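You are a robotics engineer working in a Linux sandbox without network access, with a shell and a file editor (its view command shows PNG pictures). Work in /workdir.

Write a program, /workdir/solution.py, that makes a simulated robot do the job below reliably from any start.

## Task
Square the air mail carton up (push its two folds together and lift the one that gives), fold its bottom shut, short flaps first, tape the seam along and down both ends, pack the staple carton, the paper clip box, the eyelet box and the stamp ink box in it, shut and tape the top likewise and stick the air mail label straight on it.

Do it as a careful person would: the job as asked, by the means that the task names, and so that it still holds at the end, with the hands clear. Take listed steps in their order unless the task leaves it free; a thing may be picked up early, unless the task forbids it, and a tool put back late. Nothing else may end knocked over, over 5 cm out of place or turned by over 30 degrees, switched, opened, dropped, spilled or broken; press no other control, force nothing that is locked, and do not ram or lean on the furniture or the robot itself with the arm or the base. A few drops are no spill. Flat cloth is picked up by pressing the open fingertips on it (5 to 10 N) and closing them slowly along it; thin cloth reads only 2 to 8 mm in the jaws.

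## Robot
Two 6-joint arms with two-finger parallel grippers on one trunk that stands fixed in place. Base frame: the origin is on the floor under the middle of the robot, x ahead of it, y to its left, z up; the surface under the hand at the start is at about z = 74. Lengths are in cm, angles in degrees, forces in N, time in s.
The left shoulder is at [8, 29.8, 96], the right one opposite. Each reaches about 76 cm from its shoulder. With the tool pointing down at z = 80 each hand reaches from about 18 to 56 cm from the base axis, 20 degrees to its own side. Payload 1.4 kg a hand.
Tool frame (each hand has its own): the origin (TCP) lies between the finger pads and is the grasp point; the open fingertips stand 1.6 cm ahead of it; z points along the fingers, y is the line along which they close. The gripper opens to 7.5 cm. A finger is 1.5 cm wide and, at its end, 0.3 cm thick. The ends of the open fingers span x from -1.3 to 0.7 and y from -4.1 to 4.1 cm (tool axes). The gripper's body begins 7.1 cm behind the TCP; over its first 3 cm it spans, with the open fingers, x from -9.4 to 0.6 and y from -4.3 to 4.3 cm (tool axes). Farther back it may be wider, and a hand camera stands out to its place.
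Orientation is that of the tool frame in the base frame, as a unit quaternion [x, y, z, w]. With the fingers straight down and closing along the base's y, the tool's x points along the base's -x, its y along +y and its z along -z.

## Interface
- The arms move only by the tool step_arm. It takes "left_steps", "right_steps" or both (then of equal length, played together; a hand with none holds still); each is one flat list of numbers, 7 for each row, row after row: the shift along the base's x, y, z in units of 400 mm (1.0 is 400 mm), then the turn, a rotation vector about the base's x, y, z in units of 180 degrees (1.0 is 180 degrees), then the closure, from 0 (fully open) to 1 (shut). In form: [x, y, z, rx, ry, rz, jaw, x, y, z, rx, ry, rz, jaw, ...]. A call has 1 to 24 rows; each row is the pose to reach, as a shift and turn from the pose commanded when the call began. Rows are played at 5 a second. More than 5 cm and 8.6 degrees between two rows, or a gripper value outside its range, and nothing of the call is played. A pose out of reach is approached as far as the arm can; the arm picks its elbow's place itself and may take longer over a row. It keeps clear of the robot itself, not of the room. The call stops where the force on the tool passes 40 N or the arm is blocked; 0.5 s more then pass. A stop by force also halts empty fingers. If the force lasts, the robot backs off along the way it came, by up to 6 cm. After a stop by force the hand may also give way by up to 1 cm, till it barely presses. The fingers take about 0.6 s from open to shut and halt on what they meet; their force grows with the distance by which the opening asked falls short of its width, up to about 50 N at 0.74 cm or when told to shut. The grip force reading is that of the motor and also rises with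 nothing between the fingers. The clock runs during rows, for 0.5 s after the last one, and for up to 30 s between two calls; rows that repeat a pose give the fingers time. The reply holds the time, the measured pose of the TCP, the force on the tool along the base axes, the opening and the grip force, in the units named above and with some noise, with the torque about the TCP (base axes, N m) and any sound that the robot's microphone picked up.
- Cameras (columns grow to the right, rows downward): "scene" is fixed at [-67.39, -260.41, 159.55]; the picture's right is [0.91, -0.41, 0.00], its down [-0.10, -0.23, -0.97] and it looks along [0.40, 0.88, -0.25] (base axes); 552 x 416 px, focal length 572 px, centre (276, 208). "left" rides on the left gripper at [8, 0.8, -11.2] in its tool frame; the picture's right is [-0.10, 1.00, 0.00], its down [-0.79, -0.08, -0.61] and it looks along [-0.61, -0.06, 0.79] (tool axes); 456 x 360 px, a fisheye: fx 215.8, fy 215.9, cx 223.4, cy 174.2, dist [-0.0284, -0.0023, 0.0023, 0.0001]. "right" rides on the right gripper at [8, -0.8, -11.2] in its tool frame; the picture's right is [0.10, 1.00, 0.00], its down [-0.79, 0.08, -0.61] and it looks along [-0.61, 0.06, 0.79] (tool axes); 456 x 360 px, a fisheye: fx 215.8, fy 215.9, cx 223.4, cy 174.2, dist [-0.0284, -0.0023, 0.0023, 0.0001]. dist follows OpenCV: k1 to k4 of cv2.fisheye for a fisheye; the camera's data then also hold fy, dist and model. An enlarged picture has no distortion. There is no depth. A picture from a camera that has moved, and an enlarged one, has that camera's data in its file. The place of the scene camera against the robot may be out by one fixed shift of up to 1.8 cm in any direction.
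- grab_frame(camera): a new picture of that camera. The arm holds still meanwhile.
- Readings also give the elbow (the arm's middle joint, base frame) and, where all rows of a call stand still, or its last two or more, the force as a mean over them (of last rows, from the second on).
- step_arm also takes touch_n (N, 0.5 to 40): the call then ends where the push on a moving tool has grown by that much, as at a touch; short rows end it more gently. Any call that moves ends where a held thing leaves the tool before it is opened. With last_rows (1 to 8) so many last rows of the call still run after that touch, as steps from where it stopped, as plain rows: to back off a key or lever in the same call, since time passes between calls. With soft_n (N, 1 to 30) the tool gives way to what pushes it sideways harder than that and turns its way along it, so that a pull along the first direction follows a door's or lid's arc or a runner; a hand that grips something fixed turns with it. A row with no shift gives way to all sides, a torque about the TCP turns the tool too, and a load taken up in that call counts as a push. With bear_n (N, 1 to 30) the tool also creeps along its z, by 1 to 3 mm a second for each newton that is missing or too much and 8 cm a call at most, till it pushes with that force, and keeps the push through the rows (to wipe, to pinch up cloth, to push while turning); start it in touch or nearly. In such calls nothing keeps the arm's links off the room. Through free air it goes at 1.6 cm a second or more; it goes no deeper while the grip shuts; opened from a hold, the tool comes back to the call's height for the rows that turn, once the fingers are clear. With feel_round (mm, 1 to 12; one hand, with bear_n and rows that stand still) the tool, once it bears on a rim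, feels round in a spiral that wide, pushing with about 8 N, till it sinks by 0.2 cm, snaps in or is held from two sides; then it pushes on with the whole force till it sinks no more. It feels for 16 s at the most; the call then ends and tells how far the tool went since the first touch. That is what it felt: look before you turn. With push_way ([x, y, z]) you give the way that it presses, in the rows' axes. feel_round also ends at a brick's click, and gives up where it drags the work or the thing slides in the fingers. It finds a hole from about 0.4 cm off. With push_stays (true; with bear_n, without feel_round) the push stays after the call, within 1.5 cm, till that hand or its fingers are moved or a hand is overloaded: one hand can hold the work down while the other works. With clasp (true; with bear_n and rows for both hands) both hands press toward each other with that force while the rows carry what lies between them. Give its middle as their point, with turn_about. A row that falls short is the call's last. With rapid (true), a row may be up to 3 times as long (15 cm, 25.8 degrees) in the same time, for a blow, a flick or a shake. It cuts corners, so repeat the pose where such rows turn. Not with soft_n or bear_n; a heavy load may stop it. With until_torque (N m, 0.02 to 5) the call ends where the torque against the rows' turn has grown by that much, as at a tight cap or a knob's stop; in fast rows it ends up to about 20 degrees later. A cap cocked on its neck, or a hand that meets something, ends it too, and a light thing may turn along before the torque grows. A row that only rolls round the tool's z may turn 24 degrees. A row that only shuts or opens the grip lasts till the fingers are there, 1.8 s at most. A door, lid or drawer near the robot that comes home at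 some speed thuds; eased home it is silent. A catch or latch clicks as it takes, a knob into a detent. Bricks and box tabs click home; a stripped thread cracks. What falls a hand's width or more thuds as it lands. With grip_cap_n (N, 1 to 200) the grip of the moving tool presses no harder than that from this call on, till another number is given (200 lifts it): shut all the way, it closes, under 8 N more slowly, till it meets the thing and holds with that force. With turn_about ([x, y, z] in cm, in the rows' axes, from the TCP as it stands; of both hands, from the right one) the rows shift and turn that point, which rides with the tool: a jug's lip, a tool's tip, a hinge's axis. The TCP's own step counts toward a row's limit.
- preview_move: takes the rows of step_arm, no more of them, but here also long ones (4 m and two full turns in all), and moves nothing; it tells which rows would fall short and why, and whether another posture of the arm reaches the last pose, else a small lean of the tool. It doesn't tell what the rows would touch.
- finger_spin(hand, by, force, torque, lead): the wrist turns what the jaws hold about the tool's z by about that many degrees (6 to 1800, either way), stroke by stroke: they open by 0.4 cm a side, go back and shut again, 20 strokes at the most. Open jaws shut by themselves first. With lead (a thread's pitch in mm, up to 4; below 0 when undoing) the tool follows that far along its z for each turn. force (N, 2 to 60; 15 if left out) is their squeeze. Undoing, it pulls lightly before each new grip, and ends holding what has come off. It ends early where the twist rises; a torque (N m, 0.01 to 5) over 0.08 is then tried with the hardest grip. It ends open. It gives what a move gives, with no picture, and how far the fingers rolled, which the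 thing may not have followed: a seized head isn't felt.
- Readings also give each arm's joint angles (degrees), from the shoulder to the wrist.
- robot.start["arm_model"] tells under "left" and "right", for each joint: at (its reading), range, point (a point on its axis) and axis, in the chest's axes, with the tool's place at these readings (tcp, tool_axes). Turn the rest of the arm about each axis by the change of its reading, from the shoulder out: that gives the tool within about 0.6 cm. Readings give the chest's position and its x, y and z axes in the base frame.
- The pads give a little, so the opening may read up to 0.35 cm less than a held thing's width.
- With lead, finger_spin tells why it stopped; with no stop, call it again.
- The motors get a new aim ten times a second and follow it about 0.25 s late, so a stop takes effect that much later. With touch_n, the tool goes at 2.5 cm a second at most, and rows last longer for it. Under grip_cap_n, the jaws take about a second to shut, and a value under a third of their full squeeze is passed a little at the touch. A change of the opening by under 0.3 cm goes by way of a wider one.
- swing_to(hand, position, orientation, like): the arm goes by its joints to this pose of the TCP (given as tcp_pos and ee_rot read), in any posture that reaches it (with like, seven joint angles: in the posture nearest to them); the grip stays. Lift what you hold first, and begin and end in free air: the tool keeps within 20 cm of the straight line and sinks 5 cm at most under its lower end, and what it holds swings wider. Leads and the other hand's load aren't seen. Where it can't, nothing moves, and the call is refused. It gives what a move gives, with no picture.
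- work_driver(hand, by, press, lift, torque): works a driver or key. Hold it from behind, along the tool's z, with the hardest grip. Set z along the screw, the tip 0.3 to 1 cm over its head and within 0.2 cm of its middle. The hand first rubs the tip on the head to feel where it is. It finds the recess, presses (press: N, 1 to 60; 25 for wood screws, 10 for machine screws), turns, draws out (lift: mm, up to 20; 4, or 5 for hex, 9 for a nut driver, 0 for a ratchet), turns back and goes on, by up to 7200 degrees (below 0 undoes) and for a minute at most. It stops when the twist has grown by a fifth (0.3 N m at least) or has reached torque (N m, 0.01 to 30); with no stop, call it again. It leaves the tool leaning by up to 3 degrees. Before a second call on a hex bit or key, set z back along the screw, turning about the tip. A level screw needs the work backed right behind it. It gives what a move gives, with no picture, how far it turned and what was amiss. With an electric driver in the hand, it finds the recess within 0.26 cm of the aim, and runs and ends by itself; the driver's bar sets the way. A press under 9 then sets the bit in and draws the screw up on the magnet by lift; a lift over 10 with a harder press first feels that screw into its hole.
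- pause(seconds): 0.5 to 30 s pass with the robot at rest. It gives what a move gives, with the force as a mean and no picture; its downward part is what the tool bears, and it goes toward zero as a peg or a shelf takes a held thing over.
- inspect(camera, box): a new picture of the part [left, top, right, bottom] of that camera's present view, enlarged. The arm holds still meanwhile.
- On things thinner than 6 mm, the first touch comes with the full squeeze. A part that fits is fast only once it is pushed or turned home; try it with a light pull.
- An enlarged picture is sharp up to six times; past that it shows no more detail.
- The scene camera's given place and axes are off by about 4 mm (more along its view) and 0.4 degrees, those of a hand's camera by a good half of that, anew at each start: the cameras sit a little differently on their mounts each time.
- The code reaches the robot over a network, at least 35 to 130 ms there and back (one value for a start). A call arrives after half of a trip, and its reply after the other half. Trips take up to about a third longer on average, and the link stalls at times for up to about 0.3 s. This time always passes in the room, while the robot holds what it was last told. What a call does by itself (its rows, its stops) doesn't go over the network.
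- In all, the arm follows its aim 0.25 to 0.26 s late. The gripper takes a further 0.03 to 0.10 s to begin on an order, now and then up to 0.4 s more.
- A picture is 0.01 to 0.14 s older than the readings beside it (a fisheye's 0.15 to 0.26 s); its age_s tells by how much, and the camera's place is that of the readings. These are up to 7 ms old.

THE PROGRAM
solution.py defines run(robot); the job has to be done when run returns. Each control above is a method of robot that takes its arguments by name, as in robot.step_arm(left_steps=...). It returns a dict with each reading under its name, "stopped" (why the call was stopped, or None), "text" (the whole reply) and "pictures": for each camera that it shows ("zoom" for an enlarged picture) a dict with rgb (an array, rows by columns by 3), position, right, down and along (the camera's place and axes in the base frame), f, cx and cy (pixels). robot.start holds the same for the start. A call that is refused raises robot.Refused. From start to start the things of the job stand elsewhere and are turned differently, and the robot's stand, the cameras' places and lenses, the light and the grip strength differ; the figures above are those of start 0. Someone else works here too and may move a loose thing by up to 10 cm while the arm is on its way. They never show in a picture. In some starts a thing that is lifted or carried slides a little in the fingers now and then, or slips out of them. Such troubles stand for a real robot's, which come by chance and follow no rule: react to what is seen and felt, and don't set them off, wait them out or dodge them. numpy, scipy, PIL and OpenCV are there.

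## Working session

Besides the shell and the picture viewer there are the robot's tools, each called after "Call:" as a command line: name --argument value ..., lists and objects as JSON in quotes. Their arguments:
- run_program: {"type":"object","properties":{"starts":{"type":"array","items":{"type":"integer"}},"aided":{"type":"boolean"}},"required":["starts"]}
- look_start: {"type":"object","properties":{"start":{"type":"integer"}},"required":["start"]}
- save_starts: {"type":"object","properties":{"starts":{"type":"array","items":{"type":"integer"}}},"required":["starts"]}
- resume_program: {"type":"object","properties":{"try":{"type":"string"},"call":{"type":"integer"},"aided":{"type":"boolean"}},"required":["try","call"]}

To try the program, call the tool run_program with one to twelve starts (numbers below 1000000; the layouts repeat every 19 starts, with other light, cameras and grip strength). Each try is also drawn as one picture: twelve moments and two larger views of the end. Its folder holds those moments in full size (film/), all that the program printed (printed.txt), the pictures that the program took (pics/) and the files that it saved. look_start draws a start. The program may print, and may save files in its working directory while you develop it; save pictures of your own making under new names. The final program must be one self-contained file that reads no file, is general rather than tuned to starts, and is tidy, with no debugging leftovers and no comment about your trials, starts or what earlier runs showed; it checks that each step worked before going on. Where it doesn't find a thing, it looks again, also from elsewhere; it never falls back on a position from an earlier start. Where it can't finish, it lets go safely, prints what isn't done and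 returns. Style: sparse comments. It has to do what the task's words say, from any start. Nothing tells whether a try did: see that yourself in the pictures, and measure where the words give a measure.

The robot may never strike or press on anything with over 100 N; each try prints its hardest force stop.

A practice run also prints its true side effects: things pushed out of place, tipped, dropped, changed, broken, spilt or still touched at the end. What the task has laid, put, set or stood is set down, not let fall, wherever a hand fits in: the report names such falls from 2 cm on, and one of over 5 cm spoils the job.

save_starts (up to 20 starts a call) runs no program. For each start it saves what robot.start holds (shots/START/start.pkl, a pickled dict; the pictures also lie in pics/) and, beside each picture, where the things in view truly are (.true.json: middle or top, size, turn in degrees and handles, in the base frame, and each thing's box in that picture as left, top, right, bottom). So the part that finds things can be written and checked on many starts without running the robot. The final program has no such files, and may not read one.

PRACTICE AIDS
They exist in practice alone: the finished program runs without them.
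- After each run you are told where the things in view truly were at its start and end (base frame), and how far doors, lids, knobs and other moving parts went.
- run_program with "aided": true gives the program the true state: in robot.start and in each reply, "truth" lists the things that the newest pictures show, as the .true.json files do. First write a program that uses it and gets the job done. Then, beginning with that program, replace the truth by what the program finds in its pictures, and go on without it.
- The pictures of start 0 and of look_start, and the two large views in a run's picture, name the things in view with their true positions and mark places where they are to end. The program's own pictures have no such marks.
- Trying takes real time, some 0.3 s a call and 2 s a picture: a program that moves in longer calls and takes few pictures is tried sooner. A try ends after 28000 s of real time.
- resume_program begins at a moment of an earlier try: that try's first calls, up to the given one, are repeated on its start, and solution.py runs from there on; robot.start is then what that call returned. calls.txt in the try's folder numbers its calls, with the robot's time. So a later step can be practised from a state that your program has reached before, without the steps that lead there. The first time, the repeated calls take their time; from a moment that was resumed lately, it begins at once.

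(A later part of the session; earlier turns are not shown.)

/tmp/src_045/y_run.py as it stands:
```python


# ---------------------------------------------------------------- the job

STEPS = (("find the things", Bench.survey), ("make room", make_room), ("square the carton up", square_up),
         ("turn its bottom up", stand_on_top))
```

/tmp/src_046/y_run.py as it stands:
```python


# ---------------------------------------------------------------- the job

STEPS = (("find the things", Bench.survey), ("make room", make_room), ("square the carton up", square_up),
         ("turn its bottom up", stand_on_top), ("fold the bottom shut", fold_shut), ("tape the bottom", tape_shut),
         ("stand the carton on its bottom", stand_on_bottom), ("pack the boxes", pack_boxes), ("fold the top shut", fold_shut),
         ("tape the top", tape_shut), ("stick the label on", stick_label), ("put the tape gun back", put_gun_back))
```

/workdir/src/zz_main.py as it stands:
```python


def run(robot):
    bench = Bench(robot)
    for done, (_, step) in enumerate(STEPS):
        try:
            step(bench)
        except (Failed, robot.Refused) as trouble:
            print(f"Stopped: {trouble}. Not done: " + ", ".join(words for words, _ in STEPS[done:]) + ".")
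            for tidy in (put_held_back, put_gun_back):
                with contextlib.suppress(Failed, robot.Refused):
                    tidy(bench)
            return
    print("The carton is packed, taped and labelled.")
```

```bash
cd /workdir; ls; wc -l src/*; cat mk.sh final.sh; cat dev/r1.py
```

```text
__pycache__
dev
dry.sh
final.sh
lg.sh
mk.sh
mont.py
pics
runs
shots
show.sh
solution.py
src
start0
tools_truth.py
   333 src/a_core.py
   106 src/b_things.py
   175 src/c_room.py
   281 src/d_eyes.py
   120 src/e_bench.py
   266 src/f_carry.py
   232 src/g_carton.py
   138 src/h_fold.py
   158 src/i_tape.py
    79 src/j_pack.py
   124 src/k_label.py
    20 src/y_run.py
   282 src/z_dev.py
    14 src/zz_main.py
  2328 total
#!/bin/bash
# usage: mk.sh files...  -> solution.py = src/[a-y]*.py + dev aids + the files
cd /workdir; cat src/[a-y]*.py src/z_dev.py "$@" > solution.py; python3 -m py_compile solution.py && echo built
#!/bin/bash
cd /workdir; cat src/[a-y]*.py src/zz_main.py > solution.py; python3 -m py_compile solution.py && echo built final
def run(robot): dev_run(robot)
```

```bash
cd /workdir; cat src/h_fold.py; cat src/k_label.py
```

```text
# ---------------------------------------------------------------- folding the flaps

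LONG, SHORT, SETTLE = (0, 2), (1, 3), 12
PLOUGH = {"left": vec(-5.2, 1.9, -2.5), "right": vec(0.65, -2.3, -3.5)}


def swung(inward, angle):
    """The way in which a flap points when it is folded so far."""
    return np.cos(np.radians(angle)) * Z + np.sin(np.radians(angle)) * inward


def flaps(bench, pair):
    carton = bench.things["carton"]
    return carton.shape[np.add(pair, upper(carton))]


def note_flaps(bench, pair, angles):
    carton = bench.things["carton"] = bench.things["carton"].at()
    carton.shape[np.add(pair, upper(carton))] = angles


def check_flaps(bench, pair):
    """Looks at these two upper flaps, which may be more open than is hoped, and gives their angles."""
    def agreement(angles):
        note_flaps(bench, pair, angles)
        carton, total = bench.things["carton"], 0
        for view in views:
            which, _, points, out = view.outline(carton.colours, carton.boxes())
            if len(which):
                miss = view.edges(carton.colours[which], points, out, 5)
                total += np.sum(np.abs(miss) < 2.5) - np.sum(miss > 99)
        return total

    views, hoped = [], flaps(bench, pair)
    for place in LOOKOUTS:
        views += bench.look_from(place)
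        bench.see("carton", views, LOOSE)
        best = flaps(bench, pair)
        for k in (0, 1):
            trials = [best] + [np.where(np.arange(2) == k, angle, best) for angle in np.arange(0, best[k] - 9, 6)]
            best = trials[np.argmax([agreement(angles) + 8 * (angles is best) for angles in trials])]
        note_flaps(bench, pair, best)
        if bench.see("carton", views, LOOSE):
            return flaps(bench, pair)
    note_flaps(bench, pair, hoped)
    bench.seek("carton", LOOSE)
    return flaps(bench, pair)


def reach_carton(bench, plan, slack):
    """Has the carton square before the robot and the shut hands at the planned poses beside it."""
    for _ in range(4):
        herd(bench, slack=slack)
        if bench.hover("carton", plan, 0, LOOSE):
            return
    raise Failed("the carton does not stay where it is seen")


def spread_long(bench):
    """Bends the long flaps outward from within, out of the short ones' way."""
    def at(h, out, up, force=(0, 0)):
        rim = rim_of(bench.things["carton"])
        R = facing(h, heading(rim.R[:, 0]) - 90, 84 + 12 * SIDE[h], 42, 90)
        return tip(rim @ (2.5 * SIDE[h], out * SIDE[h], up), R), rim.R @ (0, force[0] * SIDE[h], force[1])

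    def arc(h):
        last = -18 - 0.5 * max(flaps(bench, LONG).max(), 0)
        return [at(h, 6.7 - 4.6 * np.sin(a), 4.6 * np.cos(a), (3 * np.cos(a), 3 * np.sin(a)))
                for a in np.radians(np.linspace(45, last, 5))]

    reach_carton(bench, lambda: {h: at(h, 0, 10)[0] for h in HANDS}, 2)
    if not bench.both(lambda h: [at(h, 0, 3.4)] + arc(h), speed=7):
        bench.arms.wait(3)
    bench.both(lambda h: [at(h, 4, 4.6), at(h, 2, 10)], speed=10)
    note_flaps(bench, LONG, -5)


def fold_short(bench):
    """Bends both short flaps far past flat and holds them there, so that they spring back to level."""
    arms = bench.arms

    def at(h, angle, force=0.0, swing=42):
        rim = rim_of(bench.things["carton"])
        inward = -SIDE[h] * rim.R[:, 0]
        way = swung(inward, angle + 90)
        point = rim.p - 10.7 * inward - 0.4 * Z + 5.3 * swung(inward, angle) - 0.5 * way
        return tip(point, facing(h, heading(rim.R[:, 0]) - 90, 78 if swing > 30 else 88, swing, 90)), force * way

    def jams():
        return bench.both(lambda h: [at(h, -25)] + [at(h, angle, 3) for angle in (0, 20, 45)], speed=7) or not all(
            arms.pose(h).near(arms.want[h], 2.5, 20) for h in HANDS)

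    reach_carton(bench, lambda: {h: at(h, -50)[0].shifted(3 * Z) for h in HANDS}, 1)
    if jams():
        bench.both(lambda h: [at(h, -10), at(h, -50)[0].shifted(3 * Z)], speed=10)
        return False
    if not bench.both(lambda h: [at(h, 65, 3), at(h, 90, 3)] + [at(h, angle, 3, 24) for angle in (105, 125, 146)], speed=7):
        arms.wait(SETTLE)
    bench.both(lambda h: [at(h, angle, 0, 24) for angle in (120, 90, 55)] + [at(h, 60, 0, 50)[0].shifted(9.5 * Z)], speed=10)
    note_flaps(bench, SHORT, 93)
    return check_flaps(bench, SHORT).min() > 70


def fold_long(bench):
    """Ploughs the long flaps down with the sides of the fingers; they spring back to a roof."""
    arms = bench.arms

    def at(h, angle, share=0.0):
        rim = rim_of(bench.things["carton"])
        yaw, inward = heading(rim.R[:, 0]) - 90, -SIDE[h] * rim.R[:, 1]
        slope = np.interp(angle, (0, 30, 50, 70, 85), (45, 50, 62, 78, 86))
        R = facing(h, yaw, slope + 14, 55) if h == "left" else facing(h, yaw, 110 - slope, 55, 45)
        edge = rim @ (2.5 * SIDE[h], 7.2 * SIDE[h], 0) + FLAP * swung(inward, angle)
        way = np.clip(angle + 8, 35, 90)
        return Pose(edge - R @ PLOUGH[h], R), 7 * share / np.cos(np.radians(way - max(angle, 0))) * swung(inward, way + 90)

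    first = min(flaps(bench, LONG).min(), 20)
    reach_carton(bench, lambda: {h: at(h, first - 10)[0].shifted(6.5 * Z) for h in HANDS}, 2)
    arms.point.update(PLOUGH)
    if not (bench.both(lambda h: at(h, first - 10), speed=10) or bench.both(
            lambda h: [at(h, first + rise, share) for rise, share in ((0, 0.3), (8, 0.8), (20, 1))]
            + [at(h, angle, 1) for angle in (42, 55, 70, 88)], speed=4, hold=1)):
        arms.wait(8)
    bench.both(lambda h: [at(h, 70, 0.4), at(h, 50), at(h, 30), at(h, 30)[0].shifted(5 * Z)], speed=8)
    arms.point.update(left=TIP, right=TIP)
    note_flaps(bench, LONG, 52)
    return check_flaps(bench, LONG).min() > 40


def fold_shut(bench):
    for attempt in range(4):
        if attempt or upper(bench.things["carton"]) > 1:
            spread_long(bench)
        if fold_short(bench) and (fold_long(bench) or fold_long(bench)):
            return
    raise Failed("the flaps did not fold")


# ---------------------------------------------------------------- labelling

PEEL = vec(-1.9, 0, 0)


def label_grip(skew, pitch, roll):
    """The fingertips on the label's free end, which is bent up by the pitch about the feeder's edge."""
    return Pose(PEEL, rot(Y, pitch)) @ Pose(-1.9 * X, rot(Z, skew) @ frame(X, -Z) @ rot(Z, roll)) @ Pose(-1.6 * Z)


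def label_opening(grip):
    return min(2.2 + 7.6 * abs(grip.R[0, 1]), OPEN)


def label_place(lid):
    return lid @ Pose((0, -2.9, 0.1))


def to_label(label, grip):
    at = label @ grip
    return [at.shifted(up * Z - back * flat(heading(at.R[:, 2]))) for back, up in ((5, 4), (5, 0), (0, 0))]


def off_feeder(label, grip):
    return [(label @ grip).shifted(up * Z - back * label.R[:, 0]) for back, up in ((3.5, 0.8), (5, 11))]


def laying(place, grip, angle):
    """The hand on the arc about the label's far end."""
    return place @ Pose(10 * (X - rot(Y, angle) @ X) - (0.6, 0, 0.35)) @ grip


def dabbing(place, along, up, force=0.0):
    return tip(place @ (along, 0, up), leaning(100, 42)), -force * Z


def label_plan(bench):
    """The grip to take the label with, the grip to lay it with and the carton's place that leave most room."""
    room, label, best = bench.room, bench.things["label"].pose, (None, -np.inf)
    height, obstacles = lid_of(bench.things["carton"]).p[2], room.obstacles(("label", "feeder", "carton"))
    lids = [Pose((*bench.spot[:2], height), rot(Z, yaw)) for yaw in (90, 80, 70)]
    for skew, roll in itertools.product((0, -10, 10, -20, 20, -30, 30), (90, -90)):
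        grip = label_grip(skew, 22, roll)
        lid, lay = room.easiest("right", lids, lambda lid: [laying(label_place(lid), grip, a) for a in (0, 60)], ("carton",), 1.5, 2)
        for pitch in (20, 30, 40, 50):
            pick = label_grip(skew, pitch, roll)
            ease = room.ease("right", to_label(label, pick) + off_feeder(label, pick), obstacles, label_opening(pick))
            score = min(ease, lay, 2) - 0.01 * abs(skew) - 0.01 * pitch
            best = max(best, ((pick, grip, lid), score), key=lambda pair: pair[1])
    return best[0]


def take_label(bench, grip):
    """Pinches the label's free end and peels it off; says whether the feeder is then seen bare."""
    arms = bench.arms
    there = bench.hover("label", lambda: {"right": to_label(bench.things["label"].pose, grip)[0]}, label_opening(grip))
    label = bench.things["label"].pose
    bench.room.fixed["feeder"] = FEEDER.at(label).boxes()
    if not there:
        return False
    arms.go("right", to_label(label, grip)[1:], speed=5, hold=1)
    arms.grip("right", 0)
    arms.go("right", off_feeder(label, grip)[0], speed=3)
    arms.go("right", off_feeder(label, grip)[1], speed=6, hold=1)
    return probed(bench.views(["right"]), label.p[None], label.R, LABEL.probes[:1])[0] < 0.3


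def present_label(bench, grip):
    """Holds the label over its place."""
    def poses():
        place = label_place(lid_of(bench.things["carton"]))
        return {"left": dabbing(place, 12, 9)[0], "right": laying(place, grip, 75)}

    bench.room.held["right"] = placed(grip.inv(), beads(2 * PEEL, (2, 0, -6), 3.5, 3))
    bench.room.travel(**poses(), opening={"left": 3.5}, speed=12, spin=25, hold=1)
    bench.follow("carton", poses, None, LOOSE)


def lay_label(bench, grip):
    """Lowers the label from its far end on, presses it down with the left hand and draws the right one out."""
    arms, place = bench.arms, label_place(lid_of(bench.things["carton"]))

    def dab(along):
        arms.go("left", [arms.want["left"].shifted(1.5 * Z), dabbing(place, along, 1.5), dabbing(place, along, 0.3),
                         dabbing(place, along, 0.3, 6)], speed=4, hold=1)

    arms.go("right", laying(place, grip, 55), speed=3, spin=15, hold=1)
    arms.go("right", [laying(place, grip, angle) for angle in (45, 35, 25, 15, 6)], speed=3, hold=1)
    arms.go("left", dabbing(place, 3, 2), speed=10)
    for along in (3, 0):
        dab(along)
    bench.room.held["right"] = NOTHING
    arms.shift("right", 0.5 * Z, opening=1.4, hold=2)
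    arms.shift("right", -3.5 * place.R[:, 0], speed=2, hold=1)
    arms.shift("right", -6 * place.R[:, 0] + 4 * Z, speed=8)
    for along in (-3.2, -5.2, 1, 5.2):
        dab(along)
    arms.go("left", [arms.want["left"], dabbing(place, 12, 9)], speed=8)
    bench.things["label"] = LABEL.at(place)


def check_label(bench):
    views = []
    for place in LOOKOUTS[::-1]:
        views += bench.look_from(place)
        if bench.see("carton", views, LOOSE) and bench.see("label", views, radius=4):
            label = lid_of(bench.things["carton"]).inv() @ bench.things["label"].pose
            if abs(heading(label.R[:, 0])) < 8:
                return
    raise Failed("the label is not seen to sit straight on the carton")


def stick_label(bench):
    for attempt in range(4):
        pick, grip, lid = label_plan(bench)
        herd(bench, lid)
        bench.room.travel(left=HOME["left"])
        if take_label(bench, pick.shifted(0.25 * attempt * X)):
            present_label(bench, grip)
            lay_label(bench, grip)
            return check_label(bench)
    raise Failed("the label did not come off the feeder")
```

```bash
cd /workdir; cat src/y_run.py src/zz_main.py; cat src/z_dev.py
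```

```text
# ---------------------------------------------------------------- the job

def put_gun_back(bench):
    if bench.gun_home:
        move_gun(bench, bench.gun_home)
    bench.room.travel(**HOME)


def put_held_back(bench):
    for name, thing in list(bench.carried.items()):
        hand, width = ("right", HANDLE) if name == "gun" else ("left", thing.shape[1])
        set_down(bench, hand, name, thing.pose, bench.grips[hand], 11, width, min(width + 3, OPEN))


STEPS = (("find the things", Bench.survey), ("make room", make_room), ("square the carton up", square_up),
         ("turn its bottom up", stand_on_top), ("fold the bottom shut", fold_shut), ("tape the bottom", tape_shut),
         ("stand the carton on its bottom", stand_on_bottom), ("pack the boxes", pack_boxes), ("fold the top shut", fold_shut),
         ("tape the top", tape_shut), ("stick the label on", stick_label), ("put the tape gun back", put_gun_back))


def run(robot):
    bench = Bench(robot)
    for done, (_, step) in enumerate(STEPS):
        try:
            step(bench)
        except (Failed, robot.Refused) as trouble:
            print(f"Stopped: {trouble}. Not done: " + ", ".join(words for words, _ in STEPS[done:]) + ".")
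            for tidy in (put_held_back, put_gun_back):
                with contextlib.suppress(Failed, robot.Refused):
                    tidy(bench)
            return
    print("The carton is packed, taped and labelled.")


# ---------------------------------------------------------------- development aids
import os, pickle, time, json, sys, traceback
np.set_printoptions(precision=2, suppress=True, linewidth=200)
LOG = open("log.txt", "a", buffering=1)
START = int(os.getcwd().split("start")[-1].split("_")[0]) if "start" in os.getcwd() else -1
BENCH = [None]


def log(*a):
    print(*[round(float(x), 2) if isinstance(x, (float, np.floating)) else x for x in a], file=LOG)


def fmt(v, n=1):
    return "(" + " ".join("%.*f" % (n, x) for x in np.ravel(v)) + ")"


def caller():
    f = sys._getframe(2)
    while f.f_code.co_name in ("both", "go", "shift", "grip", "move", "_play", "call", "wait", "<lambda>", "<listcomp>", "spy_move", "travel", "follow", "<genexpr>", "<dictcomp>", "views", "view", "look_from", "seek", "hover"): f = f.f_back
    return "%s:%d" % (f.f_code.co_name, f.f_lineno - f.f_code.co_firstlineno)


class Spy:
    def __init__(self, robot):
        self.r, self.start, self.Refused, self.n, self.truth, self.fresh, self.t = robot, robot.start, robot.Refused, 0, {}, {}, 0
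        self.note(robot.start)

    def note(self, r):
        if r.get("truth"):
            self.fresh = {t["name"].replace("air mail carton ", ""): t for t in r["truth"]}
            self.truth.update(self.fresh)
        self.t = r.get("time_s", self.t)

    def __getattr__(self, name):
        f = getattr(self.r, name)

        def call(**k):
            self.n += 1
            r = f(**k)
            self.note(r)
            if r.get("stopped") and "as much as was asked" not in r["stopped"]:
                log("   [%d] STOP %s" % (self.n, str(r["stopped"])[:150]))
            for line in r["text"].split("\n"):
                if line and not line.startswith(("left_", "right_", "time_s", "chest", "left joints", "right joints", "taken", "stopped", "stops so far")) and "times; it has" not in line:
                    log("   [%d] %s" % (self.n, line[:200]))
            return r
        return call


def state(A, tag="", hands=HANDS):
    s = "[%d] %s" % (A.robot.n, tag)
    for h in hands:
        p = A.pose(h)
        e, r = p.p - A.want[h].p, rotvec(p.R @ A.want[h].R.T)
        s += " | %s %s e%s%s F%s w%.1f" % (h[0], fmt(A.tip(h)), fmt(e), " r" + fmt(r, 0) if np.abs(r).max() > 2.5 else "", fmt(A.force(h), 0), A.width(h))
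    log(s + "  " + angles(A))


def angles(A):
    skip = ("back wall", "right wall")
    return " ".join("%s=%.0f" % ("".join(w[0] for w in n.split()[:2]), t["now"]) for n, t in sorted(A.robot.fresh.items()) if abs(t.get("now", 0)) > 4 and n not in skip)


_move = Arms.move
def spy_move(self, left=None, right=None, **k):
    why = _move(self, left, right, **k)
    f = sys._getframe(1)
    state(self, ("~" if "travel" in (f.f_code.co_name, f.f_back.f_code.co_name) else "") + caller(), [h for h, p in zip(HANDS, (left, right)) if p is not None])
    if caller().split(":")[0] in SNAPS and SCENE[0] and os.path.exists("/workdir/dev/snap_%d" % START):
        snap(middle_of(BENCH[0].things["carton"]) + 5 * Z, SNAPS[caller().split(":")[0]], caller().split(":")[0])
    return why
Arms.move = spy_move


def true_pose(A, name, thing):
    T = A.robot.fresh
    if name == "carton":
        mine, seen = [], []
        names = [w + s for w in ("front", "left", "back", "right") for s in (" wall", " bottom flap", " top flap")]
        A_ = A.robot.truth
        if "left wall" not in A_: return None
        shape = [A_["left wall"]["now"]] + [A_.get(w + s, {}).get("now", 0) for s in (" bottom flap", " top flap") for w in ("front", "left", "back", "right")]
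        for n, b in zip(names, carton_boxes(shape)):
            if n in T and "centre" in T[n]: mine.append(b[:, 3]); seen.append(T[n]["centre"])
        if len(mine) < 4: return None
        mine, seen = np.array(mine), np.array(seen, float)
        R = Rotation.align_vectors(seen - seen.mean(0), mine - mine.mean(0))[0].as_matrix()
        return Pose(seen.mean(0) - R @ mine.mean(0), R), np.array(shape)
    t = T.get({"gun": "blue tape gun", "label": "air mail label"}.get(name, name))
    if not t: return None
    R = rot(Z, t["yaw"] + 90 * (name == "label"))
    if name in BOXES:
        if (R.T @ thing.pose.R)[0, 0] < 0: R = R @ rot(Z, 180)
        return Pose(vec(*t["centre"]) - thing.shape[2] / 2 * Z, R), thing.shape
    return Pose(vec(*t["centre"]) + (R @ vec(14.25, -5.3, 0) if name == "gun" else 0), R), thing.shape


FITS = []
_fit = Fit.__init__
def spy_fit(self, *a, **k):
    _fit(self, *a, **k); FITS.append(self); del FITS[:-8]
Fit.__init__ = spy_fit


def draw(v, things, reach=4, k=1.5):
    im = cv2.resize(v.rgb.astype(np.uint8)[:, :, ::-1], None, fx=k, fy=k, interpolation=cv2.INTER_CUBIC)
    for t in things:
        w, l, P, o = v.outline(t.colours, t.boxes(), 5)
        if not len(w): continue
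        for p, x in zip(v.pixels(P), v.edges(t.colours[w], P, o, reach)):
            cv2.circle(im, tuple(int(a) for a in ((p + .5) * k - .5) * 16), 14, (0, 255, 0) if abs(x) < 1.5 else (255, 0, 255) if np.isnan(x) else (0, 0, 255) if x > 99 else (0, 255, 255), -1, cv2.LINE_AA, 4)
    return im


def keep(tag, views, things):
    n = BENCH[0].arms.robot.n
    cv2.imwrite("v_%03d_%s.jpg" % (n, tag), np.hstack([draw(v, things) for v in views[-2:]]))
    pickle.dump(pack(dict(views=[dict(lens=dict(v.lens, rgb=cv2.imencode(".jpg", v.rgb, (1, 97))[1]), pose=v.pose, balls=v.balls, hand=v.hand, cast=BENCH[0].eyes.casts[v.hand]) for v in views],
                          things=[(t.pose, t.shape) for t in things], truth=BENCH[0].arms.robot.fresh)), open("v_%03d_%s.pkl" % (n, tag), "wb"))


def report(b, name, extra=""):
    t = b.things[name]; true = true_pose(b.arms, name, t)
    s = "[%d] SEE %s %s hd %.0f %s" % (b.arms.robot.n, name, fmt(t.pose.p), heading(t.pose.R[:, 0]), extra)
    if name == "carton": s += " shape" + fmt(t.shape, 0)
    if true:
        s += " ERR" + fmt(t.pose.p - true[0].p) + fmt(rotvec(t.pose.R @ true[0].R.T))
        if name == "carton": s += fmt(t.shape - true[1], 0)
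    log(s)


_see = Bench.see
def spy_see(self, name, views, *a, **k):
    FITS.clear(); before = self.things[name]
    ok = _see(self, name, views, *a, **k)
    report(self, name, "%s %s" % ("" if ok else "UNSURE", " ".join("%.2f/%d" % (f.share, f.count) for f in FITS)))
    if views: keep(name.split()[0], views, [self.things[name] if ok else FITS[0].thing])
    return ok
Bench.see = spy_see

_seek = Bench.seek
def spy_seek(self, name, *a, **k):
    FITS.clear()
    try:
        views = _seek(self, name, *a, **k)
    except Failed:
        log("SEEK FAILED", name, " ".join("%.2f/%d" % (f.share, f.count) for f in FITS)); raise
    report(self, name, "seek%d %s" % (len(views), " ".join("%.2f/%d" % (f.share, f.count) for f in FITS)))
    keep(name.split()[0], views, [self.things[name]])
    return views
Bench.seek = spy_seek


_view = Eyes.view
def spy_view(self, hand, held=NOTHING):
    v = _view(self, hand, held); b = BENCH[0]; A = self.arms
    if b and "carton" in b.things:
        pickle.dump(pack(dict(lens=dict(v.lens, rgb=cv2.imencode(".jpg", v.rgb, (1, 97))[1]), pose=v.pose, balls=v.balls, hand=hand, cast=self.casts[hand], truth=A.robot.fresh,
                              things=b.things, hands={h: A.pose(h) for h in HANDS}, held=len(held))), open("w_%03d_%s_%s.pkl" % (A.robot.n, caller().split(":")[0], hand[0]), "wb"))
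    return v
Eyes.view = spy_view


def true_gun(A, G0):
    from scipy.optimize import least_squares
    t = A.robot.fresh.get("blue tape gun")
    if not t or "handles" not in t: return None
    def G(x): return Pose(G0.p + x[:3], turn(x[3:]) @ G0.R)
    def res(x):
        g = G(x)
        return np.r_[g @ (-14.25, 5.3, 0) - t["centre"], g @ (-23.68, 3.66, 0) - t["handles"][0], .17 * (np.degrees(np.arccos(g.R[2, 2])) - t.get("tilt", 0)), .01 * x[3:]]
    return G(least_squares(res, np.zeros(6)).x)


_seat = seat_in_hand
def seat_in_hand(b):
    FITS.clear(); new = _seat(b); A = b.arms; lid = lid_of(b.things["carton"]); G0 = A.pose("right") @ BACKWARD.inv(); T = true_gun(A, G0); f = max(FITS, key=lambda f: f.share)
    def rel(G): return fmt(lid.R.T @ (G.p - G0.p)) + fmt(lid.R.T @ rotvec(G.R @ G0.R.T))
    log("SEAT %.2f/%d" % (f.share, f.count), fmt(f.thing.shape), "used", new and rel(A.pose("right") @ new.inv()), "true", T and rel(T))
    return new


_sits = sits_well
def sits_well(b, name, grip):
    ok = _sits(b, name, grip); f = FITS[-1]; log("SITS", name, ok, "%.2f/%d" % (f.share, f.count), fmt(f.thing.shape)); return ok


_check = check_flaps
def check_flaps(b, pair):
    a = _check(b, pair); log("FLAPS", pair, fmt(a, 0)); return a


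_inside = in_carton
def in_carton(b, name, views):
    ok = _inside(b, name, views); t = b.arms.robot.fresh.get(name)
    log("INSIDE", name, ok, t and (fmt(floor_of(b.things["carton"]).inv() @ t["centre"]), t["yaw"], t.get("tilt")), SLOTS[name][:2]); return ok


_taped = taped
def taped(b):
    ok = _taped(b); log("TAPED", ok); return ok


_probed = probed
def probed(views, spots, R, probes):
    r = _probed(views, spots, R, probes)
    if sys._getframe(1).f_code.co_name == "take_label": log("FEEDER white", fmt(r, 2))
    return r


SNAPS = {"roll": 45, "lay_label": 32, "put_in": 45, "hold_down": 45}


def snap(at, size=50, name="s"):
    A, c = BENCH[0].arms, SCENE[0]
    d = np.array(at) - c["position"]
    z = d @ c["along"]
    u, v, s = c["cx"] + c["f"] * (d @ c["right"]) / z, c["cy"] + c["f"] * (d @ c["down"]) / z, c["f"] * size / z / 2
    pic = A.robot.inspect(camera="scene", box=[int(max(u - s, 0)), int(max(v - .75 * s, 0)), int(min(u + s, 552)), int(min(v + .75 * s, 416))])["pictures"]["zoom"]
    cv2.imwrite("s_%03d_%s.png" % (A.robot.n, name), pic["rgb"][:, :, ::-1])


SCENE = [None]
KINDS = {"carton": CARTON, "gun": GUN, "label": LABEL, "poster": POSTER, **{n: small_box(n) for n in BOXES}}


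def pack(o):
    if isinstance(o, Pose): return ("__pose__", o.p, o.R)
    if isinstance(o, Flaws): return ("__flaws__", o.hand, o.values)
    if isinstance(o, dict): return {k: ("__thing__", pack(v.pose), v.shape, k) if isinstance(v, Thing) else pack(v) for k, v in o.items()}
    if isinstance(o, (list, tuple)): return type(o)(pack(v) for v in o)
    return o


def unpack(o):
    if isinstance(o, tuple) and o and isinstance(o[0], str):
        if o[0] == "__pose__": return Pose(o[1], o[2])
        if o[0] == "__flaws__": return Flaws(o[1], o[2])
        if o[0] == "__thing__": return (FLAT_CARTON if o[3] == "carton" and o[2][0] < 20 else KINDS[o[3]]).at(unpack(o[1]), o[2])
    if isinstance(o, dict): return {k: unpack(v) for k, v in o.items()}
    if isinstance(o, (list, tuple)): return type(o)(unpack(v) for v in o)
    return o


def checkpoint(b, k):
    skip = ("robot", "last", "arms", "room", "eyes")
    parts = [{n: v for n, v in vars(o).items() if n not in skip} for o in (b, b.arms, b.room, b.eyes)]
    pickle.dump(pack((parts, b.arms.robot.n, b.arms.robot.truth, SCENE[0], b.arms.robot.t)), open("cp_%d.pkl" % k, "wb"))
    log("CHECKPOINT", k, "call", b.arms.robot.n, "t=%.0f cpu=%.0f" % (b.arms.robot.t, time.process_time()))


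def restore(spy, path):
    parts, spy.n, truth, SCENE[0], _ = unpack(pickle.load(open(path, "rb")))
    b = Bench.__new__(Bench); b.arms = Arms(spy); b.room = Room(b.arms); b.eyes = Eyes.__new__(Eyes); b.eyes.arms = b.arms
    for o, part in zip((b, b.arms, b.room, b.eyes), parts): vars(o).update(part)
    b.things = b.room.things; spy.truth = {**truth, **spy.truth}
    return b


def dev_run(robot, last=99, resume=None):
    """resume: {start: (run folder, step)}"""
    spy, first = Spy(robot), 0
    if robot.start["time_s"] > 1:
        folder, first = resume[START]
        b = restore(spy, "/workdir/runs/%s/cp_%d.pkl" % (folder, first))
    else:
        b = Bench(spy); SCENE[0] = robot.start["pictures"]["scene"]
    BENCH[0] = b
    try:
        for k, (words, step) in list(enumerate(STEPS))[first:last + 1]:
            log("==== %d %s" % (k, words))
            step(b)
            if k == 0:
                log("near", b.near, "ends", b.left_end, b.right_end, "spot", b.spot)
                for n in b.things: report(b, n)
            if k in (5, 9, 10): snap(middle_of(b.things['carton']) + 2 * Z, 40, 'step%d' % k)
            checkpoint(b, k + 1)
        log("FINISHED")
    except Exception as e:
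        log("FAILED", repr(e) if isinstance(e, Failed) else traceback.format_exc())
```

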